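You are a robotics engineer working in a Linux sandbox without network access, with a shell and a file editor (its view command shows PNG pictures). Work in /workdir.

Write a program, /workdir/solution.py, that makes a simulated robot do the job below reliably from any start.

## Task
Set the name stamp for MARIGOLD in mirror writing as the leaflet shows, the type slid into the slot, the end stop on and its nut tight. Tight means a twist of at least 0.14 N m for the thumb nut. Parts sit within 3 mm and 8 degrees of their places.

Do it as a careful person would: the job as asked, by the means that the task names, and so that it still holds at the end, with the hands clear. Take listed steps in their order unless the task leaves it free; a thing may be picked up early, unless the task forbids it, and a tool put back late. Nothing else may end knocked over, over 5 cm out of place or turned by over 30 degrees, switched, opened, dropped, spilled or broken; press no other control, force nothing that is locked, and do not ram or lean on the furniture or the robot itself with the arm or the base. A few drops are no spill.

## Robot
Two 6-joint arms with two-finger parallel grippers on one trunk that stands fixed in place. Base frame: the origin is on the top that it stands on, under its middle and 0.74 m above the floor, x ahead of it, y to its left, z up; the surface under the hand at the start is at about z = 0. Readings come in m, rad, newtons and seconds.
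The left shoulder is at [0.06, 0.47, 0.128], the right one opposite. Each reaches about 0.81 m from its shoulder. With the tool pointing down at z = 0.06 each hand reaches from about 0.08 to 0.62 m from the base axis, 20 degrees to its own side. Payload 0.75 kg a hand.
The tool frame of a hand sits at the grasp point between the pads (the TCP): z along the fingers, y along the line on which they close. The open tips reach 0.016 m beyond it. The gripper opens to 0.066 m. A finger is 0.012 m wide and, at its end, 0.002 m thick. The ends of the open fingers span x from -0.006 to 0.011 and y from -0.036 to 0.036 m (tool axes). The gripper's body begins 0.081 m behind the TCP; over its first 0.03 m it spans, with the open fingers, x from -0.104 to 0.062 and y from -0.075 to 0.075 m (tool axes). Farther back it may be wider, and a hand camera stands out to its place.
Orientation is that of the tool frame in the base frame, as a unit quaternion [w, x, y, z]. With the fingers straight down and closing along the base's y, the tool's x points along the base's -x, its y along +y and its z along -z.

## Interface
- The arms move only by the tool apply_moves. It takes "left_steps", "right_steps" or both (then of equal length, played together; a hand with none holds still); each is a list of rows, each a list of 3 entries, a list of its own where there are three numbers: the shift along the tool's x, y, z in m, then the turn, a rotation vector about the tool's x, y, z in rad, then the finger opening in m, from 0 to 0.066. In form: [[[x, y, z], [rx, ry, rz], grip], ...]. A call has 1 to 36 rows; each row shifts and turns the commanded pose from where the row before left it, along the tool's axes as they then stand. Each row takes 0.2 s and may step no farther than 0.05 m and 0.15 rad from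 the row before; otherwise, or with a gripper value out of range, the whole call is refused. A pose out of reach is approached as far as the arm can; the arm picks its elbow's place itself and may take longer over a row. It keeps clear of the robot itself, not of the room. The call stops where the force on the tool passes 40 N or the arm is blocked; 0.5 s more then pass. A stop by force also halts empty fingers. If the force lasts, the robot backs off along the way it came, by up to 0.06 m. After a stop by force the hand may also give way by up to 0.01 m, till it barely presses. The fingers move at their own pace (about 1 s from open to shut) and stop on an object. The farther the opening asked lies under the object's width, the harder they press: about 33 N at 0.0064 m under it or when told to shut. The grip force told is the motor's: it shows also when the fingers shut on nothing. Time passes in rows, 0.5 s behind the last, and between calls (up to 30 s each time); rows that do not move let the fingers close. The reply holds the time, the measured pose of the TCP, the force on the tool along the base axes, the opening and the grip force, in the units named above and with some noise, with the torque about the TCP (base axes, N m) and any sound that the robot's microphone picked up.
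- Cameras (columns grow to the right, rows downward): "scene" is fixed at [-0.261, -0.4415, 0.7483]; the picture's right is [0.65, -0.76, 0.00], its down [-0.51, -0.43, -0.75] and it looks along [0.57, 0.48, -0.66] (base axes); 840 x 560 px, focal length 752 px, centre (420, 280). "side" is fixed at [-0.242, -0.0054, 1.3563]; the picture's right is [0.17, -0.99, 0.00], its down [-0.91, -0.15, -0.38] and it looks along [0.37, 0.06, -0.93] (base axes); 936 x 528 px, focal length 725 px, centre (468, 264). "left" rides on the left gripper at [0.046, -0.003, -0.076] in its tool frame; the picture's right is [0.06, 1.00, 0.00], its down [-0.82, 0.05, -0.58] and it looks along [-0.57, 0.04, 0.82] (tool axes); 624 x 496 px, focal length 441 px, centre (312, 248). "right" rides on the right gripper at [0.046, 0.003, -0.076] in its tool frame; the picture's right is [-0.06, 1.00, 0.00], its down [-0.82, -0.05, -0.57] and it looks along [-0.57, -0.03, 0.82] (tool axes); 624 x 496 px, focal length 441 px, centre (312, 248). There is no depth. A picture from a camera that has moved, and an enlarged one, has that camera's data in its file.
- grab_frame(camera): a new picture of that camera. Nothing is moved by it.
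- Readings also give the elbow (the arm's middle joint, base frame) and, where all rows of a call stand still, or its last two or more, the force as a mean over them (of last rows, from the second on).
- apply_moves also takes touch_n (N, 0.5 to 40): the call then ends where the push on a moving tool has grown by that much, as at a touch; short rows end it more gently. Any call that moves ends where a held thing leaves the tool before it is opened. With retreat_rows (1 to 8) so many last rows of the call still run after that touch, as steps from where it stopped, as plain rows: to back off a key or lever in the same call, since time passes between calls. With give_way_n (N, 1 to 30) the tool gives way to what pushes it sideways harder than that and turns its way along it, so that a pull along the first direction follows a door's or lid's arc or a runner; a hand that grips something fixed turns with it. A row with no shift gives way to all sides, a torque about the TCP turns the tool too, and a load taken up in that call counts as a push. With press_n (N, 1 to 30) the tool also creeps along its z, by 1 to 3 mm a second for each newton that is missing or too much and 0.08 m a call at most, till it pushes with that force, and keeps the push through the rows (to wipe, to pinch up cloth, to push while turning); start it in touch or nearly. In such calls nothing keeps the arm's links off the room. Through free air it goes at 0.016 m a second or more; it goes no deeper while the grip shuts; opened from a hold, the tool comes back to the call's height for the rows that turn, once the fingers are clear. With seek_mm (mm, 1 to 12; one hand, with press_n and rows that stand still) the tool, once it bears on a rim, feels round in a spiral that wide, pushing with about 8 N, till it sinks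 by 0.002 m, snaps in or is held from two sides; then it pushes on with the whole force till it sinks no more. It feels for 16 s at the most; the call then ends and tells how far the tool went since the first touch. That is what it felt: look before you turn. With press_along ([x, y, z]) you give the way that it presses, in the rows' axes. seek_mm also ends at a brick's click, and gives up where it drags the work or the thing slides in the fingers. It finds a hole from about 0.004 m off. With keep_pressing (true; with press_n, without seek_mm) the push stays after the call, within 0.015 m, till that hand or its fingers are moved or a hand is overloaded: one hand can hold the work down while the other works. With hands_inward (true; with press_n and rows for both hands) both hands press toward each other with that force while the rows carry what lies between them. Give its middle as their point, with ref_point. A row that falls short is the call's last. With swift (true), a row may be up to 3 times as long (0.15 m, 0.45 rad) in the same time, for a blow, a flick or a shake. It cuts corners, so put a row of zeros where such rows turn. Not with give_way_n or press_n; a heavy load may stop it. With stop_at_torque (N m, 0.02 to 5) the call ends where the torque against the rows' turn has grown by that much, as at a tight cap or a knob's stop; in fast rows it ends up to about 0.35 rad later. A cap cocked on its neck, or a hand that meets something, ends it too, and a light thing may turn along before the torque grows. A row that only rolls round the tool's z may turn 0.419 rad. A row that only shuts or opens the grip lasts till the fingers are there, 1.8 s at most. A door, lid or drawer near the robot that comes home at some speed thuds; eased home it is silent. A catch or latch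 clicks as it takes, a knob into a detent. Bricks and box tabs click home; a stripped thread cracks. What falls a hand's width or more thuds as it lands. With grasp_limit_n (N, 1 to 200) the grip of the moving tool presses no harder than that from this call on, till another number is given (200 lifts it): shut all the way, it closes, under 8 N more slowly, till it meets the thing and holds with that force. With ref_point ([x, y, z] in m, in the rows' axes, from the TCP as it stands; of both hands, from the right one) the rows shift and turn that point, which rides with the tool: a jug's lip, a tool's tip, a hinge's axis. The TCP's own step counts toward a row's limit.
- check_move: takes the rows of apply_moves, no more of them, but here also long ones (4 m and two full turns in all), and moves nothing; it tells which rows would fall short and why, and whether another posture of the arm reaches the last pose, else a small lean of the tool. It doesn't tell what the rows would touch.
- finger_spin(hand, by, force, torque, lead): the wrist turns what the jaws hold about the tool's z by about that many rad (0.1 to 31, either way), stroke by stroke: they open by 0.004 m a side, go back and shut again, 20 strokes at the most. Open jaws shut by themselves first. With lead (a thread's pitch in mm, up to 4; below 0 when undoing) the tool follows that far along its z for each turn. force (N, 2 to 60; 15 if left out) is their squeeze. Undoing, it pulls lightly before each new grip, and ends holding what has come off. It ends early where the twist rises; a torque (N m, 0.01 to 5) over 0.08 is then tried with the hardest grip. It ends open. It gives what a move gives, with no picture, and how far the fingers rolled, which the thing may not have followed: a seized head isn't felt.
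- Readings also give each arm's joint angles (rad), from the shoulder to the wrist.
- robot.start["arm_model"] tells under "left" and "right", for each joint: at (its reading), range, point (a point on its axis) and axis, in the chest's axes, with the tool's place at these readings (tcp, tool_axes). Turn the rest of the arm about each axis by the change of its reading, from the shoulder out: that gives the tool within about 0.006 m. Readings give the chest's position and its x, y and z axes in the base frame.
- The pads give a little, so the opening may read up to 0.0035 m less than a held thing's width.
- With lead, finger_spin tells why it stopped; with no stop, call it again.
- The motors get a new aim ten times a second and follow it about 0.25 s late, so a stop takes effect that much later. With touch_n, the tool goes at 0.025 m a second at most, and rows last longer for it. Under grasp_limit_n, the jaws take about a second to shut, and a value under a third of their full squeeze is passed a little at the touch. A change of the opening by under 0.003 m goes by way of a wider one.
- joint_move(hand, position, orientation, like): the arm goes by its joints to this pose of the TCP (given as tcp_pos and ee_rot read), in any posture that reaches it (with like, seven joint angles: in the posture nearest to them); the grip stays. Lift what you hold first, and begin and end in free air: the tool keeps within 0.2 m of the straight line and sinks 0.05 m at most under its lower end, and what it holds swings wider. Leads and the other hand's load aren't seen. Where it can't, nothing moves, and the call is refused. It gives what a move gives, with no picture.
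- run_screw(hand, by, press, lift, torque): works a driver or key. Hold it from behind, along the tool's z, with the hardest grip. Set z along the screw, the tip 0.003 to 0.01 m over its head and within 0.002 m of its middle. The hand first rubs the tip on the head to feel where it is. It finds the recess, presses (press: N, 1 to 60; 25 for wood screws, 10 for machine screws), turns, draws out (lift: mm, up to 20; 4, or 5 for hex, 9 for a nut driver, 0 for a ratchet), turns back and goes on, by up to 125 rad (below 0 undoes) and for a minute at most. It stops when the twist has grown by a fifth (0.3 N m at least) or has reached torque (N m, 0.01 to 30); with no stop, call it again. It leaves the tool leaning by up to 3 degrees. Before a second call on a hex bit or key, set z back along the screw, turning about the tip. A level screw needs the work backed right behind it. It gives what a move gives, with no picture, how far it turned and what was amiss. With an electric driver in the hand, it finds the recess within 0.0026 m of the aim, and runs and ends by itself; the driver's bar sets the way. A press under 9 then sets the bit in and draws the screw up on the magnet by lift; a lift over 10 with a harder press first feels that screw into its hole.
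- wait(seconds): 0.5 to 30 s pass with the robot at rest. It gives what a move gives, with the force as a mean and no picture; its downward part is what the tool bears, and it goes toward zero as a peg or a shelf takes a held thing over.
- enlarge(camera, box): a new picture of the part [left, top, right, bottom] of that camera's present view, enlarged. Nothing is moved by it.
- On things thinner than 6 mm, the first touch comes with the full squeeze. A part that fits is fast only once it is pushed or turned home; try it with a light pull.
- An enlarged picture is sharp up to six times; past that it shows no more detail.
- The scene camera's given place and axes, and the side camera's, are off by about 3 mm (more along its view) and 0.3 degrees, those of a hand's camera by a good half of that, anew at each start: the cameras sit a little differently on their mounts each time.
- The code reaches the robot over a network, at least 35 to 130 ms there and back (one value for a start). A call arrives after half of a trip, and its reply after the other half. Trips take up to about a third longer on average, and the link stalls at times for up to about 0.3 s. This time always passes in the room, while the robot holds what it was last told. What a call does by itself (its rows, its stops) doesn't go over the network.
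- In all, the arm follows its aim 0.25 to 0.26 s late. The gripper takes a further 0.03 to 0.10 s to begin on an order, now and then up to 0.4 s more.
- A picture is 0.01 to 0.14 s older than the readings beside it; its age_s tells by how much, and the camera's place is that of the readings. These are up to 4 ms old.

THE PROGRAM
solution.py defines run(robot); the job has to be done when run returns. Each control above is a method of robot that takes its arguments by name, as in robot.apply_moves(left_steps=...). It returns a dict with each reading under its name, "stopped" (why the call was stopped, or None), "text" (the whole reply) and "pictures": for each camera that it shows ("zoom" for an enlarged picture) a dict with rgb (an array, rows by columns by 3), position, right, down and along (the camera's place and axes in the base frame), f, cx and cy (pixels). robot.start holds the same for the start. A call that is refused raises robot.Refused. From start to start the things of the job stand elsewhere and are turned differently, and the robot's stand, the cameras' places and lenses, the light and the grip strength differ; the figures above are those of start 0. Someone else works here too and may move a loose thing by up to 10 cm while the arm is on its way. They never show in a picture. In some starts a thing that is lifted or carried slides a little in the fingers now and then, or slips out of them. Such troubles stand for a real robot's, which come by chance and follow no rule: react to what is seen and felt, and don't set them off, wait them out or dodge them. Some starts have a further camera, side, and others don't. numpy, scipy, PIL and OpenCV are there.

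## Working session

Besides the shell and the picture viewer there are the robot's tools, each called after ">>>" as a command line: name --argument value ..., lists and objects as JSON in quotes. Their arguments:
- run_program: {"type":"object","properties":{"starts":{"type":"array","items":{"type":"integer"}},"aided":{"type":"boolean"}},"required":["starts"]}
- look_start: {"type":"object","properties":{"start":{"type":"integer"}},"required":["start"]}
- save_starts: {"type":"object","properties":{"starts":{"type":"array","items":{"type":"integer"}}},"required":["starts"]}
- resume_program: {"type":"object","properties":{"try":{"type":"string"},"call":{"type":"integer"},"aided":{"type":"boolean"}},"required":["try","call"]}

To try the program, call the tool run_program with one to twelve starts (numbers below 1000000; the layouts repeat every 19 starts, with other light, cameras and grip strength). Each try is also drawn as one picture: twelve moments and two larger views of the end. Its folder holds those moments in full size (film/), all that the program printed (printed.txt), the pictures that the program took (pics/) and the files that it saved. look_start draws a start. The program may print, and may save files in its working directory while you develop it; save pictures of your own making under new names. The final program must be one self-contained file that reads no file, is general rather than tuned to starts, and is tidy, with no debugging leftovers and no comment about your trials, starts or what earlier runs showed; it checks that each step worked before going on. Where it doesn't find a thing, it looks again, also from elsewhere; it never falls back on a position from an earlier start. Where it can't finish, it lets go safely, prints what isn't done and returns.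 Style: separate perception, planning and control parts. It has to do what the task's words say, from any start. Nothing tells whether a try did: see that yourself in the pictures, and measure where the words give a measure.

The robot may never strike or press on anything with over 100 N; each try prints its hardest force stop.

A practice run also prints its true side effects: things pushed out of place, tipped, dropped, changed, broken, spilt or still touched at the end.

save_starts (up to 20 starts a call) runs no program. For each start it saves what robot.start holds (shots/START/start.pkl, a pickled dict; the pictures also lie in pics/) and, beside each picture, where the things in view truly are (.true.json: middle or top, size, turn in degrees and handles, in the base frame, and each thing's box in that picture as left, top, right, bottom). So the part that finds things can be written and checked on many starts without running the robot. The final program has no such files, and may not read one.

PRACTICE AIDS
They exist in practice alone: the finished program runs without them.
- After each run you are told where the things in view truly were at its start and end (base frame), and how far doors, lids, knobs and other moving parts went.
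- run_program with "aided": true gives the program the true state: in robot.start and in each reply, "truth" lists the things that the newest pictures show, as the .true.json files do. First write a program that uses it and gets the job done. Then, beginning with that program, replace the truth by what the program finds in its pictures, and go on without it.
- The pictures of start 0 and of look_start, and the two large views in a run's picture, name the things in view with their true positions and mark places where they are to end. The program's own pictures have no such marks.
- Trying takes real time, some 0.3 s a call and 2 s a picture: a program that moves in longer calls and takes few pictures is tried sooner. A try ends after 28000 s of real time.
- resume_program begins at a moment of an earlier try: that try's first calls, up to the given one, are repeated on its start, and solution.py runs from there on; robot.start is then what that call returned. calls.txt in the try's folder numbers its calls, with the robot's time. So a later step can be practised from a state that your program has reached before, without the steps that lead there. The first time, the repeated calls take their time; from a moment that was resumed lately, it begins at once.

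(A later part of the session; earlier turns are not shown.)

```bash
cd /workdir && cat src/c_model.py src/d_planning.py
```

```text
# ======================================================================================
# The arm model and its calibration
# ======================================================================================

SIDES = ("left", "right")
UPPER_ARM, FOREARM, HAND = (59.55, 0.0, 300.0), 300.0, 199.7
FINGERTIP = np.array([3.0, 0.0, 15.5])
POINTING_DOWN = np.diag([-1.0, 1.0, -1.0, 1.0])


class Linkage:
    """The kinematics of one arm, in the angles that its joints read."""

    def __init__(self, side):
        self.shoulder = np.array([60.0, 470.0 if side == "left" else -470.0, 128.0])
        self.signs = np.array([-1, 1, 1, -1, 1, -1]) if side == "left" else np.ones(6)

    def frames(self, angles):
        """The tool's pose, and a point on and the direction of each joint's axis."""
        a = angles * self.signs
        base = pose(self.shoulder, (0, 0, a[0]))
        elbow = base @ about_y(a[1]) @ pose(UPPER_ARM, (0, a[2], 0))
        wrist = elbow @ pose((0, 0, FOREARM), (0, 0, a[3]))
        tool = wrist @ about_y(a[4]) @ pose((0, 0, HAND), (0, 0, a[5]))
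        points = np.array([frame[:3, 3] for frame in (base, base, elbow, wrist, wrist, wrist)])
        axes = np.array([base[:3, 2], base[:3, 1], base[:3, 1], elbow[:3, 2], wrist[:3, 1], tool[:3, 2]])
        return tool, points, axes * self.signs[:, None]

    def tool(self, angles):
        return self.frames(angles)[0]

    def jacobian(self, angles, point):
        """How a point that rides with the tool shifts, and how the tool turns, with each joint."""
        _, points, axes = self.frames(angles)
        return np.vstack([np.cross(axes, point - points).T, axes.T])

    def weight(self, angles):
        """About how hard gravity twists each joint (N m)."""
        tool, points, axes = self.frames(angles)
        masses = ((8, (points[1] + points[2]) / 2, 1), (7, (points[2] + points[3]) / 2, 3), (9, points[3] + 80 * tool[:3, 2], 5))
        return sum((np.arange(6) <= last) * (axes * np.cross(centre - points, (0, 0, -newtons))).sum(1)
                   for newtons, centre, last in masses) / 1000

    def solve(self, tool):
        """The joint angles for a pose, elbow up; beyond its reach the arm is stretched toward it."""
        reach = tool[:3, 3] - HAND * tool[:3, 2] - self.shoulder
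        upper, slant = np.hypot(UPPER_ARM[0], UPPER_ARM[2]), np.arctan2(UPPER_ARM[0], UPPER_ARM[2])
        bend = np.arccos(np.clip((reach @ reach - upper ** 2 - FOREARM ** 2) / (2 * upper * FOREARM), -1, 1))
        base = np.arctan2(reach[1], reach[0])
        shoulder = (np.arctan2(np.hypot(reach[0], reach[1]), reach[2]) - slant
                    - np.arctan2(FOREARM * np.sin(bend), upper + FOREARM * np.cos(bend)))
        rest = about_y(-shoulder - bend - slant) @ about_z(-base) @ tool
        wrist = np.arctan2(rest[1, 2], rest[0, 2]), np.arccos(np.clip(rest[2, 2], -1, 1)), np.arctan2(rest[2, 1], -rest[2, 0])
        return np.array([base, shoulder, bend + slant, *wrist]) * self.signs

    def margin(self, angles):
        """How far the joints are from their stops, from a stretched arm and from a straight wrist."""
        _, shoulder, elbow, forearm, wrist, roll = angles * self.signs
        return min(1.2 - shoulder, shoulder + 0.4, elbow - 0.42, 3.0 - elbow, 2.2 - abs(forearm),
                   wrist - 0.25, 2.17 - wrist, 3.02 - abs(roll))


class Calibration:
    """What the readings miss: each joint's offset and give, and each camera's seat, fitted to views of the holder."""

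    SPREAD = np.r_[0.012, 0.03, 0.03, 0.04, 0.04, 0.04, 1e-4, 0.002, 0.002, 0.015, 0.005, 1e-4, [1.5] * 3, [0.003] * 3]
    HOLDER_SPREAD = np.array([15, 15, 4 * DEG])

    def __init__(self, linkages, mounts, holder):
        self.linkages, self.mounts, self.views = linkages, mounts, []
        self.start_from(holder)

    def start_from(self, holder):
        self.first = np.r_[np.zeros(2 * len(self.SPREAD)), holder[:2, 3], heading(holder)]
        self.values = self.first.copy()

    @property
    def holder(self):
        return upright(*self.values[-3:])

    def span(self, side):
        return np.arange(len(self.SPREAD)) + SIDES.index(side) * len(self.SPREAD)

    def bias(self, side, angles):
        values = self.values[self.span(side)]
        return values[:6] + values[6:12] * self.linkages[side].weight(angles)

    def tool(self, side, angles):
        """Where the tool truly is at these readings."""
        return self.linkages[side].tool(angles + self.bias(side, angles))

    def mount(self, side):
        return displaced(self.mounts[side], self.values[self.span(side)][12:])

    def readings(self, side, tool):
        """What the joints read when the tool truly has this pose."""
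        angles = self.linkages[side].solve(tool)
        return angles - self.bias(side, angles)

    def add(self, side, angles, camera, fit):
        """Take in one more view of the holder and fit everything anew."""
        lever = np.eye(6)
        lever[:3, 3:] = np.cross(np.eye(3), fit.pose[:3, 3] - camera[:3, 3]).T
        covariance = 3 * np.linalg.inv(fit.information + 1e-3 * np.eye(6)) + lever @ np.diag([0.2 ** 2] * 3 + [0.0012 ** 2] * 3) @ lever.T
        weight = self.linkages[side].weight(angles)
        self.views.append((side, angles, weight, inverse(camera) @ fit.pose, np.linalg.inv(covariance)))
        for iteration in range(3):
            self.improve(tolerant=iteration > 0)

    def improve(self, tolerant):
        prior = 1 / np.square(np.r_[self.SPREAD, self.SPREAD, self.HOLDER_SPREAD])
        normal, gradient = np.diag(prior), prior * (self.first - self.values)
        for side, angles, weight, seen, information in self.views:
            span, linkage = self.span(side), self.linkages[side]
            angles = angles + self.values[span[:6]] + self.values[span[6:12]] * weight
            tool = linkage.tool(angles)
            camera = tool @ self.mount(side)
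            holder = camera @ seen
            joints = linkage.jacobian(angles, holder[:3, 3])
            jacobian = np.zeros((6, len(self.values)))
            jacobian[:, span[:12]] = np.hstack([joints, joints * weight])
            jacobian[:3, span[12:15]] = jacobian[3:, span[15:]] = tool[:3, :3]
            jacobian[:3, span[15:]] = np.cross(tool[:3, :3].T, holder[:3, 3] - camera[:3, 3]).T
            jacobian[(0, 1, 5), (-3, -2, -1)] = -1
            error = difference(self.holder, holder)
            if tolerant:
                information = information / (1 + error @ information @ error / 20)
            normal += jacobian.T @ information @ jacobian
            gradient += jacobian.T @ information @ error
        self.values += np.linalg.solve(normal, gradient)


def finger_corners(opening):
    """For each finger the corners of its blade and of its root, in tool axes."""
    blade = [(x, y, 15.5) for x in (-2, 8.5) for y in (0, 2)] + [(x, y, -45) for x in (-21, 25.5) for y in (4.5, 22)]
    root = [(x, y, z) for x in (-21, 24) for y in (4.5, 22) for z in (-43, -60)]
    return [(np.array(part) + (0, opening / 2, 0)) * (1, side, 1) for side in (1, -1) for part in (blade, root)]


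def hand_spheres(opening):
    """Spheres (x, y, z, radius) that fill the hand, in tool axes."""
    finger = [(0, 1, 13.5, 2.5), (6, 1, 13.5, 2.5), (-1.5, 2, 7, 3.5), (7.5, 2, 7, 3.5), (-3, 3.5, -1, 4.5), (9, 3.5, -1, 4.5),
              (-5, 6, -12, 6), (3, 6, -12, 6), (11, 6, -12, 6), (-8, 9, -27, 8), (13, 9, -27, 8),
              (-11, 13, -46, 12), (15, 13, -46, 12), (-11, 13, -68, 13), (15, 13, -68, 13)]
    spheres = [(x, side * (y + opening / 2), z, radius) for x, y, z, radius in finger for side in (1, -1)]
    spheres += [(x, y, -102, 24) for x in (-12, 12) for y in (-54, -20, 20, 54)]
    spheres += [(51, 0, -83, 14), (-48, 0, -112, 22), (-84, 0, -115, 28), (0, 0, -140, 32), (0, 0, -172, 32), (0, 0, -200, 36)]
    return np.array(spheres, float)



# ======================================================================================
# Planning
# ======================================================================================

Grasp = namedtuple("Grasp", "hold width crosswise cost")
Pick = namedtuple("Pick", "thing side grasp opening goal cost")
Load = namedtuple("Load", "shape width seat")
APPROACH, LIFT, RELEASE = 45.0, 42.0, 11.0
ENTRY, UNDER_LIPS, OVERSHOOT = 72.0, 28.0, 6.0


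def pointing(yaw, tilt):
    """The tool pointing down, its camera away from the yaw direction, then leant toward its camera by tilt."""
    return about_z(yaw) @ POINTING_DOWN @ about_y(tilt)


def in_slot(along, height=0.0):
    return pose((along, 0, SLOT_FLOOR + height))


def backed(tool, length=APPROACH):
    return tool @ pose((0, 0, -length))


def grasps(shape, tilts):
    """Ways to hold a shape, with the tool's pose given in the shape's frame; a ledge limits the tilt on some sides."""
    tip = FINGERTIP
    if shape is NUT:
        sides, tip = [(yaw, 2 * NUT_RADIUS, shape.middle, False, 180) for yaw in range(0, 360, 20)], (0, 0, tip[2] - 2)
    elif shape is STOP:
        sides = [(yaw, 2 * STOP_SIDE, (-26, 0, 9.5), False, 180) for yaw in (0, 180)]
        sides += [(yaw, STOP_BLOCK + STOP_END, (-26.5, 0, 9.5), True, 60) for yaw in (90, 270)]
    else:
        sides = [(yaw, 2 * BODY, (shift, 0, 12.5), False, 65) for yaw in (0, 180) for shift in (0, 2.5, -2.5)]
        sides += [(yaw, shape.width, (0, 0, 12.5), True, 180) for yaw in (90, 270)]
    return [Grasp(pose(point) @ pointing(yaw * DEG, tilt * DEG) @ pose(np.negative(tip)), width, crosswise, 0.2 * (0 < abs(point[0]) < 5))
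            for yaw, width, point, crosswise, limit in sides for tilt in tilts if abs(tilt) <= limit]


def overhang(shape, hold):
    """How far the fingers stand out over a piece's front face (-x), below the top of its neighbour."""
    blade = transform(hold, finger_corners(0)[0][::2])
    fronts = [np.interp(LETTER_FACE, edge[:, 2], edge[:, 0]) for edge in (blade[::2], blade[1::2])]
    return -min(*fronts, *blade[:2, 0]) - shape.width / 2


class Planner:
    """Chooses grasps, views and routes that the arms reach and that touch nothing."""

    def __init__(self, scene, calibration):
        self.scene, self.calibration = scene, calibration

    def posture(self, side, tool, margin=0.0):
        """The joint readings for a tool pose, or None where the arm can't take it."""
        angles = self.calibration.readings(side, tool)
        return angles if self.calibration.linkages[side].margin(angles) >= margin else None

    def clearance(self, side, angles, opening, load=None, ignore=()):
        """The least room between the arm, with what it holds, and everything round it."""
        linkage = self.calibration.linkages[side]
        tool, joints, _ = linkage.frames(angles + self.calibration.bias(side, angles))
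        spheres = hand_spheres(opening)
        points = [transform(tool, spheres[:, :3]), np.linspace(joints[3], joints[2], 6)[1:]]
        radii = [spheres[:, 3], np.full(5, 36)]
        if load:
            points.append(transform(tool @ load.seat, load.shape.corners))
            radii.append(np.zeros(len(load.shape.corners)))
        points, radii = np.vstack(points), np.concatenate(radii)
        x, y, z = points.T
        leaflet = np.min([self.scene.backdrop_at(y + shift * (radii + 10)) for shift in (-1, 0, 1)], axis=0)
        gaps = [np.where(radii > 5, z, z + 10), leaflet + self.scene.LEAFLET_LEAN * z - x, np.hypot(x, y) - 24]
        gaps += [np.maximum(np.hypot(x - stand_x, y - stand_y) - radius, z - 1.2 * radius) for stand_x, stand_y, radius in Scene.STANDS]
        least = (np.min(gaps, axis=0) - radii).min()
        low = z - radii < 75
        if low.any():
            points, radii = points[low], radii[low]
            for thing in self.scene.fixed + self.scene.loose:
                if thing not in ignore and distance(thing.middle, tool[:3, 3]) < 200 + thing.shape.size[0] / 2:
                    least = min(least, (thing.gap(points) - radii).min())
        return least

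    def room(self, side, tools, opening, ignore=(), margin=0.04):
        """The least clearance over some tool poses; none at all where one is out of reach."""
        postures = [self.posture(side, tool, margin) for tool in tools]
        if any(angles is None for angles in postures) or np.ptp(postures, axis=0).max() > 2:
            return -np.inf
        return min(self.clearance(side, angles, opening, ignore=ignore) for angles in postures)

    def route(self, side, start, goal, opening, load=None):
        """Postures to pass on the way from one posture to another: as low a way as is clear."""
        linkage = self.calibration.linkages[side]
        needed = min(16, *(self.clearance(side, angles, opening, load) - 1 for angles in (start, goal)))
        ends = [linkage.tool(angles) for angles in (start, goal)]
        best, most = [goal], -np.inf
        for detour, height in product((False, True), (0, 20, 45, 80, 130)):
            level = min(end[2, 3] for end in ends) + height
            stops = [linkage.solve(raised(end, max(0, level - end[2, 3]))) for end in ends]
            if detour:
                middle = linkage.solve(pose((250, 0.45 * linkage.shoulder[1], level + 30)) @ pointing(0, 0))
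                stops.insert(1, np.r_[middle[:5], (start[5] + goal[5]) / 2])
            stops = [start] + [stop for stop in stops if linkage.margin(stop) > -0.05] + [goal]
            least = np.inf
            for a, b in chain(stops):
                steps = int(distance(linkage.tool(a)[:3, 3], linkage.tool(b)[:3, 3]) / 15 + np.abs(a - b).max() / 0.15) + 1
                for angles in np.linspace(a, b, steps + 1)[1:]:
                    least = min(least, self.clearance(side, angles, opening, load))
                    if least < min(most, needed):
                        break
            if least >= needed:
                return stops[1:]
            if least > most:
                best, most = stops[1:], least
        return best

    def view(self, side, now, target, reach, yaw=None, tilt=10 * DEG, row=-0.3):
        """A posture from which the hand's camera sees a target, reach away, above the fingertips in its picture."""
        sight = transform(self.calibration.mount(side), reach * np.array([0, np.sin(row), np.cos(row)]))
        options = []
        for turn, lean in product(np.arange(0, 360, 15) * DEG, np.arange(-30, 46, 7.5) * DEG):
            angles = self.posture(side, pose(target) @ pointing(turn, lean) @ pose(-sight), 0.05)
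            if angles is not None:
                away = 0.15 * np.abs(angles - now).max() if yaw is None else abs(wrapped(turn - yaw))
                options.append((away + abs(lean - tilt), angles))
        options.sort(key=lambda option: option[0])
        return next((angles for _, angles in options if self.clearance(side, angles, 66) > 22), None)

    # ---- what it costs to take a thing with a grasp, and to set it at a goal with it

    def taking(self, side, thing, grasp):
        """How awkward it is to take a thing so, and the opening to come with."""
        tool = thing.pose @ grasp.hold
        if tool[2, 2] > -0.5 or transform(tool, np.vstack(finger_corners(grasp.width + 11)))[:, 2].min() < 2.5:
            return np.inf, None
        way = [tool, backed(tool, APPROACH / 2), backed(tool), raised(tool, LIFT)]
        ignore = self.scene.fixed if thing in self.scene.set else [thing]
        for spare, needed, cost in ((24, 8, 0), (17, 5.5, 0.9), (11, 3.5, 1.6), (8, 0.5, 4), (6, -3, 12)):
            room = self.room(side, way, grasp.width + spare, ignore)
            if room > needed:
                return cost + max(0, 12 - room) / 6 + (np.arccos(-tool[2, 2]) / (25 * DEG)) ** 2, grasp.width + spare
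            if room < -12:
                break
        return np.inf, None

    def slide_end(self, side, hold, start, end):
        """How far toward the end the arm can slide a piece that it holds so."""
        reached = start
        for along in np.linspace(start, end, 8):
            tool = self.scene.holder.pose @ in_slot(along) @ hold
            if self.room(side, [tool, backed(tool)], 2 * BODY + RELEASE, self.scene.fixed) < 5:
                break
            reached = along
        return reached

    def sliding(self, side, grasp, goal, shape, start, home):
        hold = goal @ grasp.hold
        reached = start if grasp.crosswise else self.slide_end(side, hold, start, home - OVERSHOOT)
        if reached > home - 1:
            return 2.0 if reached < min(start - 20, UNDER_LIPS) else np.inf
        return 0.4 * max(0, overhang(shape, hold)) if self.scene.set else 0.0

    def lowering(self, side, grasp, place, ignore=()):
        tool = place @ grasp.hold
        if tool[2, 2] > -0.5:
            return np.inf
        room = self.room(side, [tool, backed(tool), raised(tool, LIFT)], grasp.width + RELEASE, ignore)
        return max(0, 12 - room) / 6 + 0.3 * (np.arccos(-tool[2, 2]) / (25 * DEG)) ** 2 if room > 3 else np.inf

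    def entering(self, side, grasp, goal, shape, home):
        cost = self.lowering(side, grasp, self.scene.holder.pose @ in_slot(ENTRY) @ goal, self.scene.fixed)
        return cost + self.sliding(side, grasp, goal, shape, ENTRY, home) if np.isfinite(cost) else cost

    def free_spots(self, shape, ignore=()):
        """Places on the mat between the arms that have room round them, the best first."""
        spots = plane_grid((110, -200), (300, 201), 20, 0).reshape(-1, 3)
        room = np.min([thing.gap(spots) for thing in self.scene.fixed + self.scene.loose if thing not in ignore], axis=0)
        merit = np.minimum(room - shape.size[0] / 2, 45) - 0.1 * distance(spots, (190, 0, 0))
        chosen = []
        for spot in spots[np.argsort(-merit)]:
            if len(chosen) < 4 and all(distance(spot, other) > 60 for other in chosen):
                chosen.append(spot)
        return chosen

    def ferry_goals(self, shape, ignore=(), fallen=False):
        """Poses on the mat with their costs; what has fallen over may be let go leaning, or on its side for a start."""
        turns = [(np.eye(4), 0.0)]
        if fallen:
            leans = [(np.eye(4), 0.0)] + [(lean(sign * 12 * DEG), 1.5) for lean in (about_x, about_y) for sign in (1, -1)]
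            turns = [(rest @ lean, 12 * round(1 - rest[2, 2]) + cost) for rest in shape.rests for lean, cost in leans]
        places = [(shape.grounded(turn), cost) for turn, cost in turns]
        yaw = heading(self.scene.holder.pose)
        goals = [(upright(*spot[:2], yaw + turn) @ place, cost + 0.3 * rank) for rank, spot in enumerate(self.free_spots(shape, ignore))
                 for turn in np.arange(-150, 181, 30) * DEG for place, cost in places]
        return [(place, cost + self.misfit(shape, place)) for place, cost in goals]

    def misfit(self, shape, place):
        """How badly a thing on the mat is turned: standing, it should face along the slot; lying, point at a shoulder."""
        if abs(place[2, 2]) > 0.7:
            return 0.5 * abs(wrapped(heading(place) - heading(self.scene.holder.pose), max(shape.symmetry, np.pi)))
        ways = [linkage.shoulder - place[:3, 3] for linkage in self.calibration.linkages.values()]
        return 4 * min(abs(wrapped(np.arctan2(way[1], way[0]) - np.arctan2(place[1, 2], place[0, 2]))) for way in ways)

    def stroke(self, side):
        """The posture for turning the nut, at the start of the longest clear roll of the wrist, and that roll."""
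        tool = self.scene.holder.pose @ in_slot(STUD, STOP_PLATE) @ grasps(NUT, [0])[0].hold
        angles, sign = self.calibration.readings(side, tool), self.calibration.linkages[side].signs[5]
        rolls = np.linspace(-2.85, 2.85, 39)
        postures = np.c_[np.tile(angles[:5], (len(rolls), 1)), sign * rolls]
        clear = [self.calibration.linkages[side].margin(posture) > 0.1
                 and self.clearance(side, posture, 30, ignore=self.scene.fixed) > 8 for posture in postures]
        labels, count = ndimage.label(clear)
        if not count:
            return None, 0.0
        longest = np.nonzero(labels == 1 + np.bincount(labels)[1:].argmax())[0]
        return postures[longest[0]], np.ptp(rolls[longest])

    def best_pick(self, things, tilts, goals, setting, avoid=()):
        """The cheapest way to take one of the things and to set it at one of the goals (pose, cost), or None."""
        options = []
        for thing, side in product(things, SIDES):
            for grasp in grasps(thing.shape, tilts):
                cost, opening = self.taking(side, thing, grasp)
                cost += grasp.cost + 2 * sum(side == other.side and np.allclose(grasp.hold, other.grasp.hold, atol=0.2) for other in avoid)
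                options += [Pick(thing, side, grasp, opening, goal, cost + extra) for goal, extra in goals if opening]
        best = None
        for pick in sorted(options, key=lambda option: option.cost):
            if best and pick.cost >= best.cost:
                break
            cost = pick.cost + setting(pick.side, pick.grasp, pick.goal)
            if cost < (best.cost if best else np.inf):
                best = pick._replace(cost=cost)
        return best
```

```bash
cd /workdir && cat src/e_control.py src/z_debug.py
```

```text
# ======================================================================================
# Control
# ======================================================================================

JOINT_READINGS = [0, 1, 3, 4, 5, 6]


class Mishap(Exception):
    """A move was stopped or can't be made, or the hand lost what it held."""


class Link:
    """The robot's calls, with the newest readings kept."""

    def __init__(self, robot):
        self.robot, self.readings = robot, dict(robot.start)

    def call(self, name, **arguments):
        try:
            reply = getattr(self.robot, name)(**arguments)
        except self.robot.Refused as refusal:
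            raise Mishap(str(refusal)) from refusal
        self.readings.update({key: value for key, value in reply.items() if key.startswith(SIDES)})
        return reply

    def angles(self, side):
        return np.array(self.readings[side + "_joint angles"])[JOINT_READINGS]

    def frame(self, camera):
        return self.call("grab_frame", camera=camera)["pictures"][camera]


class Stiction:
    """How far each joint rests behind its aim: a sag under its load, and friction against its last move."""

    TYPICAL = np.array([[0, 0, 2.6, 0], [-1, -2.5, 2, 1.7], [0, -1.8, 7, 0], [0, -8, 2, 3], [0, 0, 3.5, 0], [0, 0, 3, 0]]) / 1000
    SPREAD = np.array([[1, 0, 1, 0], [2, 0.5, 2, 0.3], [2, 0.5, 1.5, 0], [1, 3, 1, 1], [1, 3, 1, 1], [1, 0, 1, 0]]) / 1000
    NOISE = 0.005

    def __init__(self, linkage):
        self.linkage, self.values = linkage, self.TYPICAL.copy()
        self.covariance = np.array([np.diag(row ** 2) for row in self.SPREAD])

    def terms(self, angles, way):
        weight = self.linkage.weight(angles)
        return np.c_[np.ones(6), weight, way * np.ones(6), way * np.abs(weight)]

    def lag(self, angles, way):
        """Aim minus angle for joints that last moved in these ways (-1 to 1)."""
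        return (self.terms(angles, way) * self.values).sum(1)

    def way(self, angles, aim):
        middle = self.lag(angles, 0)
        return np.clip((aim - angles - middle) / np.maximum(self.lag(angles, 1) - middle, 0.001), -1, 1)

    def learn(self, angles, way, aim):
        surprise = np.clip(aim - angles - self.lag(angles, way), -0.015, 0.015)
        for joint, terms in enumerate(self.terms(angles, way)):
            if way[joint]:
                spread = self.covariance[joint] @ terms
                gain = spread / (terms @ spread + self.NOISE ** 2)
                self.values[joint] += gain * surprise[joint]
                self.covariance[joint] -= np.outer(gain, spread)


class Arm:
    """Moves one arm. Its joints stick, so each is aimed past its goal by the lag that it shows."""

    EASE = np.array([0.004, 0.004, 0.005, 0.012, 0.012, 0.012])

    def __init__(self, link, side, calibration):
        self.link, self.side, self.calibration = link, side, calibration
        self.linkage = calibration.linkages[side]
        self.stiction = Stiction(self.linkage)
        self.aim, self.grip, self.load = self.angles, min(self.opening, 66.0), None

    @property
    def angles(self):
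        return self.link.angles(self.side)

    @property
    def tool(self):
        return self.calibration.tool(self.side, self.angles)

    @property
    def opening(self):
        return 1000 * self.link.readings[self.side + "_opening"]

    @property
    def holding(self):
        return self.load is not None and self.opening > self.load.width - 4.5

    @property
    def twist(self):
        """How hard the hand twists what it holds about the tool's z (N m)."""
        return -self.tool[:3, 2] @ self.link.readings[self.side + "_moment"]

    @property
    def slack_aim(self):
        """The aim at which the arm stays where it is and pushes on nothing."""
        return self.angles + self.stiction.lag(self.angles, 0)

    def look(self):
        data = self.link.frame(self.side)
        tool = self.tool
        picture = Picture(data, tool @ self.calibration.mount(self.side))
        for corners in finger_corners(self.opening):
            picture.paint(picture.open, transform(tool, corners), 0, 7)
        return picture

    def swing(self, aim):
        """Aim the joints at a posture; unlike rows, this doesn't depend on where they were aimed before."""
        tool = self.linkage.tool(aim)
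        x, y, z, w = Rotation.from_matrix(tool[:3, :3]).as_quat().tolist()
        self.link.call("joint_move", hand=self.side, position=(tool[:3, 3] / 1000).tolist(), orientation=[w, x, y, z],
                       like=np.insert(aim, 2, 0).tolist())
        self.aim = aim

    def send(self, steps, aim, **limits):
        """Send one call of rows that ends at an aim."""
        rows = [[(step[:3] / 1000).tolist(), step[3:].tolist(), self.grip / 1000] for step in steps]
        stopped = self.link.call("apply_moves", **{self.side + "_steps": rows}, **limits)["stopped"]
        self.aim = aim
        if stopped:
            self.swing(self.slack_aim)
            raise Mishap(stopped)
        if self.load and not self.holding:
            raise Mishap("the hand is empty")

    def play(self, aims, grip=None, **limits):
        """Send a row, or as many as it takes, for each of the aims."""
        self.grip = self.grip if grip is None else float(np.clip(grip, 0, 66))
        steps, ends = [], []
        for start, end in chain([self.aim] + list(aims)):
            count = 1
            while True:
                tools = [self.linkage.tool(aim) for aim in np.linspace(start, end, count + 1)]
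                parts = np.array([difference(inverse(a) @ b, np.eye(4)) for a, b in chain(tools)])
                if distance(parts[:, :3], 0).max() < 49 and distance(parts[:, 3:], 0).max() < 0.148:
                    break
                count += 1
            steps.extend(parts)
            ends.extend(np.linspace(start, end, count + 1)[1:])
        for first in range(0, len(steps), 36):
            self.send(steps[first:first + 36], ends[first:first + 36][-1], **limits)

    def roll(self, angle, pace=0.4, **limits):
        """Turn the last joint alone, by an angle about the tool's z."""
        count = int(abs(angle) / pace) + 1
        steps = [np.r_[np.zeros(5), angle / count]] * count + [np.zeros(6)]
        self.send(steps, self.aim + np.r_[np.zeros(5), angle * self.linkage.signs[5]], **limits)

    def follow(self, postures, speed, grip=None, free=False, **limits):
        """Pass through the postures at up to speed (mm a second), gently at both ends; free moves teach the lags."""
        postures = np.array([self.angles] + list(postures))
        if self.linkage.margin(postures[-1]) < min(0, self.linkage.margin(postures[0])) - 0.06:
            raise Mishap("the pose is out of reach")
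        dense = np.vstack([postures[:1]] + [np.linspace(a, b, 2 + int(np.abs(a - b).max() / 0.05))[1:] for a, b in chain(postures)])
        steps = np.array([difference(b, a) for a, b in chain([self.linkage.tool(angles) for angles in dense])])
        effort = np.maximum(distance(steps[:, :3], 0) / (0.2 * speed), distance(steps[:, 3:], 0) / 0.12)
        marks = np.r_[0, np.cumsum(effort + 1e-9)]
        count = int(np.ceil(marks[-1])) + 2
        paces = np.minimum(1, np.minimum(np.arange(count) + 1, count - np.arange(count)) / 2.5)
        path = np.array([np.interp(np.cumsum(paces) / paces.sum() * marks[-1], marks, column) for column in dense.T]).T
        way, run, aims = self.stiction.way(postures[0], self.aim), np.zeros(6), []
        for before, angles in chain(np.vstack([postures[:1], path])):
            moved = angles - before
            way = way + np.minimum(1, np.abs(moved) / 0.001) * (np.sign(moved) - way)
            run = np.where(run * moved < 0, 0, run) + moved
            aims.append(angles + self.stiction.lag(angles, way))
        self.play(aims + aims[-1:], grip, **limits)
        if free and self.angles[2] > 0.9:
            self.stiction.learn(self.angles, np.sign(run) * (np.abs(run) > 0.015), self.aim)

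    def glide(self, tool, speed=50, **manner):
        """Move the tool along a straight line to a pose."""
        start = self.tool
        step = difference(tool, start)
        shares = np.linspace(0, 1, 2 + int(np.linalg.norm(step[:3]) / 10))[1:]
        postures = [self.calibration.readings(self.side, displaced(start, share * step)) for share in shares]
        self.follow(np.unwrap([self.angles] + postures, axis=0)[1:], speed, **manner)

    def rise(self, height):
        self.glide(raised(self.tool, height), free=True)

    def nudge(self, error, point, scale):
        """One small correction of a point that rides with the tool; shoulder and elbow jerk, so they are spared."""
        angles = self.angles
        jacobian = scale @ self.linkage.jacobian(angles + self.calibration.bias(self.side, angles), point)
        for joints in ((1, 0, 0, 1, 1, 1), (1, 1, 1, 1, 1, 1)):
            usable = jacobian * joints
            change = np.linalg.solve(usable.T @ usable + np.diag(0.25 / self.EASE ** 2), usable.T @ error)
            if np.abs(error - usable @ change).max() < 0.9:
                break
        way = np.sign(change)
        aim = way * np.maximum(way * (self.aim + 0.7 * change), way * (angles + change + self.stiction.lag(angles, 0.6 * way)))
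        low, high = (angles + self.stiction.lag(angles, sign) + sign * (0.008 + np.abs(change)) for sign in (-1, 1))
        self.play([np.where(np.abs(change) < 0.0008, self.aim, np.clip(aim, low, high))] * 2)

    def settle(self, goal, seat, shifts, degrees, tries=8):
        """Bring the frame that sits so on the tool to the goal, within tolerances along and about the goal's axes.

        Returns the number of corrections made.
        """
        scale = np.kron(np.eye(2), goal[:3, :3].T) / np.r_[shifts, np.multiply(degrees, DEG)][:, None]
        for attempt in range(tries):
            error = scale @ difference(goal, self.tool @ seat)
            if np.abs(error).max() <= 1:
                return attempt
            self.nudge(error, (self.tool @ seat)[:3, 3], scale)
        return tries

    def set_grip(self, grip):
        self.play([self.aim], grip)

    def shut_on(self, shape, place, grasp):
        """Shut the fingers on a thing, which centres it between them; where its width isn't felt, they open again."""
        planned, opening = inverse(grasp.hold), self.grip
        seat = displaced(planned, difference(inverse(self.tool) @ place, planned) * (1, 0, 1, 0, 1, 0))
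        self.set_grip(0)
        if -3 < self.opening - grasp.width < 1.2:
            self.load = Load(shape, grasp.width, seat)
        else:
            self.set_grip(opening)
        return self.load is not None

    def slacken(self):
        self.play([self.slack_aim] * 2)

    def let_go(self):
        self.load = None
        self.slacken()
        self.set_grip(self.opening + RELEASE)

    def withdraw(self):
        self.glide(backed(self.tool), free=True)

# ---------------------------------------------------------------- development only
import pickle, time, sys
np.set_printoptions(precision=1, suppress=True, linewidth=220)
DBG = dict(n=0, calls=0, t0=time.time(), job=None, verbose=False)
LOG = []
def log(*a):
    if not LOG: LOG.append(open("log.txt", "w"))
    print(f"[{DBG['calls']}]", *a, file=LOG[0], flush=True)
_call = Link.call
def call(self, name, **kw):
    r = _call(self, name, **kw); DBG['calls'] += 1; DBG['last'] = r
    if r.get('stopped'): log('STOPPED', name, r['stopped'])
    extra = [l for l in r['text'].split('\n') if l and not l.startswith(('t:', 'left', 'right', 'chest', 'truth', 'stops so far', 'stopped in row'))]
    if extra and name not in ('grab_frame', 'enlarge'): log('TEXT', name, ' / '.join(extra)[:400])
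    return r
Link.call = call
_look = Arm.look
def look(self):
    p = _look(self); DBG['n'] += 1; p.tag = f"p{DBG['n']:03d}"; p.drawn = p.rgb[..., ::-1].copy(); p.drawn[p.open == 0, 0] = 70
    pickle.dump(dict(png=cv2.imencode('.png', p.rgb)[1], f=p.focal, centre=p.centre, camera=p.camera, tool=self.tool, opening=self.opening, side=self.side, angles=self.angles, call=DBG['calls']), open(p.tag + '.pkl', 'wb'))
    save(p); return p
Arm.look = look
def save(p): cv2.imwrite(p.tag + '.jpg', p.drawn)
def mark(p, fit, colour=(255, 0, 255)):
    if not hasattr(p, 'drawn'): return
    pts, px, _ = visible_edges(p, fit.shape, fit.pose)
    for u in px[p.shows(px)]: cv2.circle(p.drawn, tuple(int(x) for x in u.round()), 0, colour)
    u = np.clip(p.project(transform(fit.pose, fit.shape.middle)), 10, p.size - 60)
    if hasattr(fit, 'score'): cv2.putText(p.drawn, f"{fit.shape.name[-3:]} {fit.score:.2f}", (int(u[0]) + 15, int(u[1])), 0, .45, (255, 255, 0), 1)
    save(p)
_find = find_things
def find_things(p, *a):
    fits, strays = _find(p, *a)
    for f in fits: mark(p, f)
    if hasattr(p, 'drawn'):
        for x in strays: cv2.circle(p.drawn, tuple(int(v) for v in p.project(x)), 14, (0, 0, 255), 1)
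        save(p)
    return fits, strays
_add = Calibration.add
def add(self, side, angles, camera, fit):
    d = difference(fit.pose, self.holder); _add(self, side, angles, camera, fit)
    if DBG['verbose']: log(f"  holder p{DBG['n']:03d} {side} sc {fit.score:.2f} seen {fit.seen:.2f}", d[:3], d[3:] / DEG)
Calibration.add = add
def dump(job, name='state.pkl'):
    c, s = job.calibration, job.scene
    pickle.dump(dict(first=c.first, values=c.values, views=c.views, mounts=c.mounts, loose=[(t.shape.name, t.pose) for t in s.loose], set=[(t.shape.name, t.pose) for t in s.set], strays=s.strays, free=s.seen_free, close=s.seen_close, backdrop=s.backdrop,
                     arms={k: (a.aim, a.grip, a.stiction.values, a.stiction.covariance) for k, a in job.arms.items()}, working=job.working and job.working.side, calls=DBG['calls']), open(name, 'wb'))
def things(job):
    for t in job.scene.loose: log('  ', t.shape.name, t.middle, round(heading(t.pose) / DEG))
    log('  strays', job.scene.strays, 'holder', job.calibration.values[-3:] / [1, 1, DEG])
def wrap(cls, name, before=None, after=None):
    f = getattr(cls, name)
    def g(self, *a, **k):
        if before: before(self, *a, **k)
        try: r = f(self, *a, **k)
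        except Mishap as e:
            if not getattr(e, 'told', 0): e.told = 1; log('MISHAP in', name, e)
            raise
        if after: after(self, r, *a, **k)
        return r
    setattr(cls, name, g)
def d6(d): return f"{d[:3]} {d[3:] / DEG}"
_locate = locate
def locate(p, shape, guesses, *a, **k):
    f = _locate(p, shape, guesses, *a, **k)
    who = sys._getframe(1).f_code.co_name
    if who not in ('<listcomp>', 'find_things', 'note_holder', 'find_held', 'is_gone', 'agreement', 'find_fallen'):
        mark(p, f, (255, 255, 0) if shape is HOLDER else (255, 0, 255))
        if who != 'holder_in' or f.score < .8 or DBG['verbose']: log(f"      {who} {getattr(p, 'tag', '')} {shape.name} {f.score:.2f} {f.seen:.2f}", d6(difference(f.pose, guesses[0])))
    return f
_fh = find_held
def find_held(p, shape, tool, seat, lifted, others):
    pickle.dump(dict(shape=shape.name, seat=seat, anchor=seat + lifted, others=[(o.shape.name, o.pose) for o in others]), open(p.tag + '.load', 'wb'))
    f = _fh(p, shape, tool, seat, lifted, others); mark(p, f, (0, 255, 255)); d = difference(inverse(tool) @ f.pose, seat)
    big = np.abs(d[:3]).max() > 1.5 or np.abs(d[3:]).max() > 2 * DEG
    if DBG['verbose'] or f.score < .7 or big: log(f"      load {p.tag} {f.score:.2f} {f.seen:.2f}", d6(d), 'MOVED' * bool(big and lifted))
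    return f
Workshop.note_load.__globals__['find_held'] = find_held
_ff = find_fallen
def find_fallen(ps, shape, spot, reach, known, supports, leaning):
    t = time.time(); r = _ff(ps, shape, spot, reach, known, supports, leaning)
    if ps: pickle.dump(dict(tags=[p.tag for p in ps], cameras=[p.camera for p in ps], shape=shape.name, spot=spot, reach=reach, known=[(o.shape.name, o.pose) for o in known], n=len(supports), truth=DBG['last'].get('truth')), open(ps[0].tag + '.fallen', 'wb'))
    log(f"    fallen? {shape.name} {[p.tag for p in ps]} at {spot} leaning {leaning} {time.time() - t:.0f}s", ' | '.join(f"{m:.2f} {transform(x, shape.middle)} up {x[2, :3]}" for m, x in r[:3]))
    for p in ps:
        if r: mark(p, Fit(shape, r[0][1], r[0][0], 1, 0), (0, 255, 255))
    return r
wrap(Workshop, 'look_for', lambda s, shape, spot, radius, *a: log('  LOOK FOR', shape.name, spot, radius), lambda s, r, shape, *a: log('  now known', [(t.middle, t.pose[2, :3]) for t in s.scene.all_of(shape)]))
SAMPLES = []
wrap(Stiction, 'learn', lambda s, angles, way, aim: SAMPLES.append((s.linkage.shoulder[1] > 0, angles, way, aim, s.linkage.weight(angles), s.lag(angles, way))))
def tilt_of(g): return round(float(np.degrees(np.arcsin(np.clip(g.hold[:3, 0] @ (0, 0, 1), -1, 1)))))
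wrap(Workshop, 'take', lambda s, p: log(f"  take {p.thing.shape.name} at", p.thing.pose[:3, 3], round(heading(p.thing.pose) / DEG), p.side, 'tilt', tilt_of(p.grasp), 'x', p.grasp.hold[:2, 0], 'cross' * p.grasp.crosswise, f"open {p.opening:.0f} cost {p.cost:.1f} goal", p.goal[:2, 3], *([] if p.thing.standing else ['FALLEN', p.thing.pose[2, :3], '->', p.goal[2, :3]])), lambda s, r, p: r or log('  take FAILED'))
wrap(Workshop, 'put_down', lambda s, arm, p: log('  put down', p[:3, 3], round(heading(p) / DEG)))
wrap(Workshop, 'recover', lambda s: log('  RECOVER'))
wrap(Workshop, 'inspect', None, lambda s, r, arm, *a, **k: DBG.get('ready') and log('  inspect', arm.side, a[0], getattr(r, 'tag', None)))
wrap(Workshop, 'prepare', None, lambda s, r: (DBG.update(ready=1), dump(s), log('prepared', len(s.scene.loose), 'things', ' '.join(sorted(t.shape.name.replace('letter ', '') for t in s.scene.loose)), s.calibration.values[-3:] / [1, 1, DEG])))
wrap(Arm, 'settle', lambda s, *a, **k: DBG.update(c0=DBG['calls'], e0=difference(a[0], s.tool @ a[1])), lambda s, r, *a, **k: (DBG['verbose'] and r or r > 4) and log(f"      settle by {sys._getframe(2).f_code.co_name} from {d6(DBG['e0'])} n={r} to {d6(difference(a[0], s.tool @ a[1]))}"))
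wrap(Arm, 'glide', None, lambda s, r, tool, *a, **k: DBG['verbose'] and log(f"      glide by {sys._getframe(2).f_code.co_name} err {d6(difference(tool, s.tool))} F", np.array(s.link.readings[s.side + '_wrist_force'])))
wrap(Arm, 'send')
wrap(Arm, 'roll', None, lambda s, r, a, *_, **k: a > 0 and log(f"      roll {a:.2f} twist {s.twist:.2f} op {s.opening:.1f} grip", s.link.readings[s.side + '_gripper_force']))
wrap(Stamp, 'regrip_nut', None, lambda s, r, arm, p: log(f"    nut at {r:.1f} tips", transform(inverse(s.scene.set[-1].pose) @ arm.tool, (0, 0, 15.5))))
wrap(Stamp, 'leave', lambda s: checkpoint(s, 'end'))
wrap(Stamp, 'lower_into', None, lambda s, h, arm, place, *a, **k: log('    lowered', d6(difference(inverse(h) @ arm.tool @ arm.load.seat, place))))
wrap(Stamp, 'slide', None, lambda s, r, arm, h, home: log(f"    slid {arm.side} home {home:.1f} off", d6(difference(inverse(s.scene.holder.pose) @ s.scene.set[-1].pose, in_slot(home)))))
_note_last = Stamp.note_last
def note_last(self, arm, nearest):
    global best_fit
    kept, got, lk = best_fit, [], Arm.look
    def spy(fits): got.append(kept(fits)); return got[-1]
    def look2(a): got.append(lk(a)); return got[-1]
    best_fit, Arm.look = spy, look2; before = self.scene.set[-1].pose
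    try: return _note_last(self, arm, nearest)
    finally:
        best_fit, Arm.look = kept, lk; mark(got[0], got[-1]); f = got[-1]
        log(f"      note_last {got[0].tag} {f.shape.name} {f.score:.2f} {f.seen:.2f}", d6(difference(f.pose, before)))
Stamp.note_last = note_last
def checkpoint(job, name):
    dump(job, name + '.pkl'); pickle.dump(SAMPLES, open('lags.pkl', 'wb'))
wrap(Stamp, 'persist', lambda s, step, *a: (log('STEP', step.__name__, *a), checkpoint(s, f"at_{step.__name__}{''.join(map(str, a))}")))
def restore(job, name):
    d = pickle.load(open(name, 'rb')); c, s = job.calibration, job.scene
    shapes = {x.name: x for x in list(TYPE.values()) + [BLANK, STOP, NUT]}
    c.first, c.values, c.views = d['first'], d['values'], d['views']; c.mounts.update(d['mounts']); s.holder.pose = c.holder
    s.loose = [Thing(shapes[n], p) for n, p in d['loose']]; s.set = [Thing(shapes[n], p) for n, p in d['set']]
    s.strays, s.seen_free, s.seen_close, s.backdrop = d['strays'], d['free'], d['close'], d['backdrop']
    for k, a in job.arms.items(): a.aim, a.grip, a.stiction.values, a.stiction.covariance = d['arms'][k]
    job.working = job.arms.get(d['working']); DBG.update(calls=d['calls'], ready=1)
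def resumed(robot, name):
    any_ = dict(position=[0, 0, 0], right=[1, 0, 0], down=[0, 1, 0], along=[0, 0, 1])
    robot.start['pictures'] = dict(scene=any_, left=any_, right=any_)
    job = Stamp(robot); restore(job, name); return job
```

```bash
cd /workdir && sed -n 1,260p src/f_job.py
```

```text
# ======================================================================================
# The job
# ======================================================================================

class Unfinished(Exception):
    """A step could not be done."""


class Workshop:
    """Both arms at the table: getting about, looking, and taking and setting down loose things."""

    def __init__(self, robot):
        self.link, self.scene = Link(robot), Scene()
        linkages = {side: Linkage(side) for side in SIDES}
        mounts = {side: inverse(linkages[side].tool(self.link.angles(side))) @ Picture.stated_camera(robot.start["pictures"][side])
                  for side in SIDES}
        self.fixed_cameras = [name for name in robot.start["pictures"] if name not in SIDES]
        self.calibration = Calibration(linkages, mounts, upright(330, 0, -90 * DEG))
        self.scene.holder = Thing(HOLDER, self.calibration.holder)
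        self.planner = Planner(self.scene, self.calibration)
        self.arms = {side: Arm(self.link, side, self.calibration) for side in SIDES}
        self.working, self.lost, self.failed_picks = None, None, []

    # ---- getting about

    def rest_posture(self, side):
        linkage = self.calibration.linkages[side]
        return linkage.solve(pose((320, 0.8 * linkage.shoulder[1], 230)) @ pointing(0, 0))

    def travel(self, arm, angles, grip=None):
        """Take an arm to a posture round everything, the other arm having made way."""
        if self.working not in (None, arm):
            self.park(self.working)
        self.working = arm
        opening = max(arm.opening, grip or 0)
        arm.follow(self.planner.route(arm.side, arm.angles, angles, opening, arm.load), 110 if arm.load else 170, grip, free=True)

    def move(self, arm, tool, grip=None):
        self.travel(arm, self.calibration.readings(arm.side, tool), grip)

    def park(self, arm):
        self.travel(arm, self.rest_posture(arm.side))
        self.working = None

    # ---- looking

    def note_holder(self, arm, picture, reach):
        """Find the holder in a hand's picture and improve the calibration with it."""
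        wide = reach > 20
        guesses = [raised(guess, height) for guess in turned(self.calibration.holder, np.arange(-10, 11, 2.5) * DEG if wide else (0,))
                   for height in ((-20, -10, 0, 10, 20) if wide else (0,))]
        fit = locate(picture, HOLDER, guesses, reach, belief([reach] * 3, [reach / 4.4] * 3), self.scene.set, 1.3 if wide else 0.8)
        if fit.score < 0.7 or fit.seen < 0.08:
            return False
        self.calibration.add(arm.side, arm.angles, picture.camera, fit)
        self.scene.move_holder(self.calibration.holder)
        picture.camera = arm.tool @ self.calibration.mount(arm.side)
        return True

    def look_at(self, arm, target, reach, **manner):
        angles = self.planner.view(arm.side, arm.angles, target, reach, **manner)
        if angles is None:
            return None
        self.travel(arm, angles, 66)
        return arm.look()

    def calibrate(self, arm):
        """Learn an arm's errors from views of the holder, first from afar and then from close by."""
        outward = -90 * DEG if arm.side == "left" else 90 * DEG
        views = ((0, 240, 0, 0), (60, 190, 100, 0), (-70, 150, 180, 15), (75, 140, 180, 10), (0, 280, 90, 25),
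                 (-70, 150, 0, -15), (75, 140, 0, -10), (0, 200, -70, 0))
        good = 0
        for along, reach, yaw, tilt in views:
            target = transform(self.calibration.holder, (along, 0, SLOT_FLOOR))
            picture = self.look_at(arm, target, reach if good else 240, yaw=outward - np.sign(outward) * yaw * DEG, tilt=tilt * DEG)
            if picture and self.note_holder(arm, picture, 50 if good < 1 else 25 if good < 3 else 12):
                good += 1
                if good > 3:
                    self.scene.note_floor(picture)
                    self.scene.note_things(picture)
        if good < 4:
            raise Unfinished("the holder was not found")

    def inspect(self, arm, target, reach=290, tilt=20 * DEG, row=-0.2, yaw=None):
        picture = self.look_at(arm, target, reach, tilt=tilt, row=row, yaw=yaw)
        if picture:
            self.note_holder(arm, picture, 6)
            self.scene.note_floor(picture)
            self.scene.note_things(picture)
        return picture

    def survey(self, arm, least, yaw=None):
        """Look over what isn't known of an arm's half of the mat."""
        while (spot := self.scene.least_seen(np.sign(arm.linkage.shoulder[1]), least)) is not None:
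            self.scene.mark(spot, 20 if self.inspect(arm, spot + (0, 0, 10), yaw=yaw) else 50, True)

    def prepare(self):
        for arm in self.arms.values():
            arm.swing(self.rest_posture(arm.side))
        pictures = [Picture(self.link.frame(name)) for name in self.fixed_cameras]
        for picture in pictures:
            self.scene.note_floor(picture)
        self.calibration.start_from(find_holder(pictures)[0])
        self.scene.move_holder(self.calibration.holder)
        for arm in self.arms.values():
            self.calibrate(arm)
            self.survey(arm, 0.08)

    def look_round(self, spot):
        """Close, slanting pictures of a spot from three sides."""
        arm = self.arms["left" if spot[1] > 0 else "right"]
        pictures = [self.inspect(arm, spot, 185, -10 * DEG, -0.3, yaw * DEG) for yaw in (0, 120, 240)]
        return [picture for picture in pictures if picture]

    def look_for(self, shape, spot, radius, yaw=None):
        """Look anew round a spot for a thing that has gone from its place; it may have fallen over, or onto the holder."""
        known = [thing.middle for thing in self.scene.all_of(shape)]
        self.scene.mark(spot, radius, False)
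        for arm in sorted(self.arms.values(), key=lambda arm: arm is not self.working):
            self.survey(arm, 0.02, yaw)
        new = [thing for thing in self.scene.all_of(shape) if all(distance(thing.middle, middle) > 12 for middle in known)]
        looks = []
        for place, reach in [(thing.middle, 22) for thing in new] + self.scene.suspects(spot, radius):
            looks.append((self.look_round(place), shape, place, reach))
            if self.scene.note_fallen(*looks[-1], leaning=False):
                return
        any(self.scene.note_fallen(*look, leaning=True) for look in looks[:5])

    def find(self, shape):
        """The loose things of a shape. What was lost is looked for first, and what is still missing then all over."""
        if self.lost:
            self.look_for(self.lost.shape, self.lost.middle, 130)
            self.lost = None
        for yaw in (None, 180 * DEG):
            if not self.scene.all_of(shape):
                self.look_for(shape, self.scene.holder.middle, 700, yaw)
        if not self.scene.all_of(shape):
            raise Unfinished(f"the {shape.name} was not found")
        return self.scene.all_of(shape)

    def lose(self, thing):
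        self.scene.loose.remove(thing)
        self.lost = thing

    def holder_in(self, picture, others=()):
        """The holder's pose as a close picture shows it; this takes up what the calibration misses there."""
        expected = self.scene.holder.pose
        fit = locate(picture, HOLDER, [expected], 3, belief([1.5] * 3, [0.4] * 3), self.scene.set + list(others), 0.5)
        return fit.pose if fit.score > 0.7 and distance(fit.pose[:3, 3], expected[:3, 3]) < 4.5 else expected

    def note_load(self, arm, picture, others=(), lifted=True):
        """Measure how the held thing sits in the hand."""
        fit = find_held(picture, arm.load.shape, arm.tool, arm.load.seat, lifted, others)
        if fit.score < 0.55:
            raise Mishap(f"the {arm.load.shape.name} is not seen in the hand")
        arm.load = arm.load._replace(seat=inverse(arm.tool) @ fit.pose)
        return Thing(fit.shape, fit.pose, 1)

    # ---- taking and setting down

    def take(self, pick):
        """Grip a loose thing and lift it; false where it isn't there any more or the grip fails."""
        arm, thing = self.arms[pick.side], pick.thing
        self.move(arm, backed(thing.pose @ pick.grasp.hold), pick.opening)
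        prior = belief((8, 8, 1), (0.3, 0.3, 5)) if thing.standing else belief((4, 4, 1), (2, 2, 4))
        fit = locate(arm.look(), thing.shape, [thing.pose], 9, prior, self.scene.fixed)
        if fit.score < (0.72 if thing.standing else 0.62):
            self.lose(thing)
            return False
        thing.pose = fit.pose
        if not self.grip(arm, thing, pick.grasp):
            self.failed_picks.append(pick)
            self.lose(thing)
            return False
        self.scene.loose.remove(thing)
        self.note_load(arm, arm.look(), lifted=False)
        arm.rise(LIFT)
        return True

    def grip(self, arm, thing, grasp, others=()):
        """From above a thing, go down round it and shut the fingers; where that fails, come up again."""
        shape, place, opening = thing.shape, thing.pose, arm.grip
        prior = belief((3, 3, 1), (0.5, 0.5, 3)) if thing.standing else belief((3, 3, 1), (2, 2, 3))
        arm.glide(backed(place @ grasp.hold, 17), free=True)
        for near in (False, True):
            fit = locate(arm.look(), shape, [place], 4, prior, others, 0.5)
            if fit.score < 0.6:
                break
            place = fit.pose
            if not near:
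                room = max(1, (opening - grasp.width) / 2 - 2.5)
                arm.settle(backed(place @ grasp.hold, 17) @ pose(FINGERTIP), pose(FINGERTIP), (4, room, 4), (4, 4, 4))
                arm.glide(place @ grasp.hold, 25)
                continue
            tolerance = ((0.7, 1.5, 1.5), (1.5, 1.2, 30)) if shape is NUT else ((1.5, 2, 2), (2.5, 2.5, 3))
            arm.settle(place @ grasp.hold @ pose(FINGERTIP), pose(FINGERTIP), *tolerance, 6)
            if arm.shut_on(shape, place, grasp):
                return True
        arm.withdraw()
        return False

    def put_down(self, arm, place):
        """Set what the hand holds on the mat, as near to a pose as it sits in the hand."""
        self.move(arm, raised(place, LIFT) @ inverse(arm.load.seat))
        with suppress(Mishap):
            self.note_load(arm, arm.look())
        arm.glide(raised(place, 5) @ inverse(arm.load.seat), free=True)
        arm.glide(raised(place, -1.5) @ inverse(arm.load.seat), 15)
        self.lost = Thing(arm.load.shape, place)
        arm.let_go()
        arm.withdraw()

    def fetch(self, shape, tilts, goals, setting):
        """Take a thing so that it can be set at one of the goals; where it lies badly, it is first moved or stood up."""
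        for _ in range(12):
            things = self.find(shape)
            fallen = [thing for thing in things if not thing.standing]
            pick = None if fallen else self.planner.best_pick(things, tilts, goals, setting, self.failed_picks)
            ferry = None if pick and pick.cost < 3.5 else self.planner.best_pick(
                fallen or things, range(-175, 181, 5) if fallen else range(-45, 46, 5),
                self.planner.ferry_goals(shape, fallen or things, bool(fallen)), self.planner.lowering, self.failed_picks)
            if ferry and (not pick or ferry.cost + 3 < pick.cost):
                if self.take(ferry):
                    self.put_down(self.arms[ferry.side], ferry.goal)
                    if not fallen:
                        self.scene.loose.append(self.lost)
                        self.lost = None
            elif not pick:
                self.lose((fallen or things)[0])
            elif self.take(pick):
                return self.arms[pick.side], pick.goal
        raise Unfinished(f"the {shape.name} could not be taken")

    def recover(self):
        """After a mishap: get the hand up and empty."""
        arm = self.working
        if arm is None:
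            return
        if arm.load and not arm.holding:
            self.lost, arm.load = Thing(arm.load.shape, arm.tool @ arm.load.seat), None
        if not arm.load and arm.grip == 0:
            arm.let_go()
        arm.rise(25)
        if arm.load:
            with suppress(Mishap):
                self.note_load(arm, arm.look())
            shape, grasp = arm.load.shape, Grasp(inverse(arm.load.seat), arm.load.width, False, 0)
            as_held = shape.grounded(pose(turn=difference(arm.tool @ arm.load.seat, np.eye(4))[3:]))
            goals = self.planner.ferry_goals(shape, fallen=True) + [(pose(spot) @ as_held, 30) for spot in self.planner.free_spots(shape)]
            self.put_down(arm, min(goals, key=lambda goal: goal[1] + self.planner.lowering(arm.side, grasp, goal[0]))[0])


class Stamp(Workshop):
    """The steps of the leaflet."""

    # The twist asked for is 0.14 N m; the reading also holds the wrist's own friction.
    TWIST, LEAST_TWIST = 0.24, 0.19

    def persist(self, step, *arguments):
```

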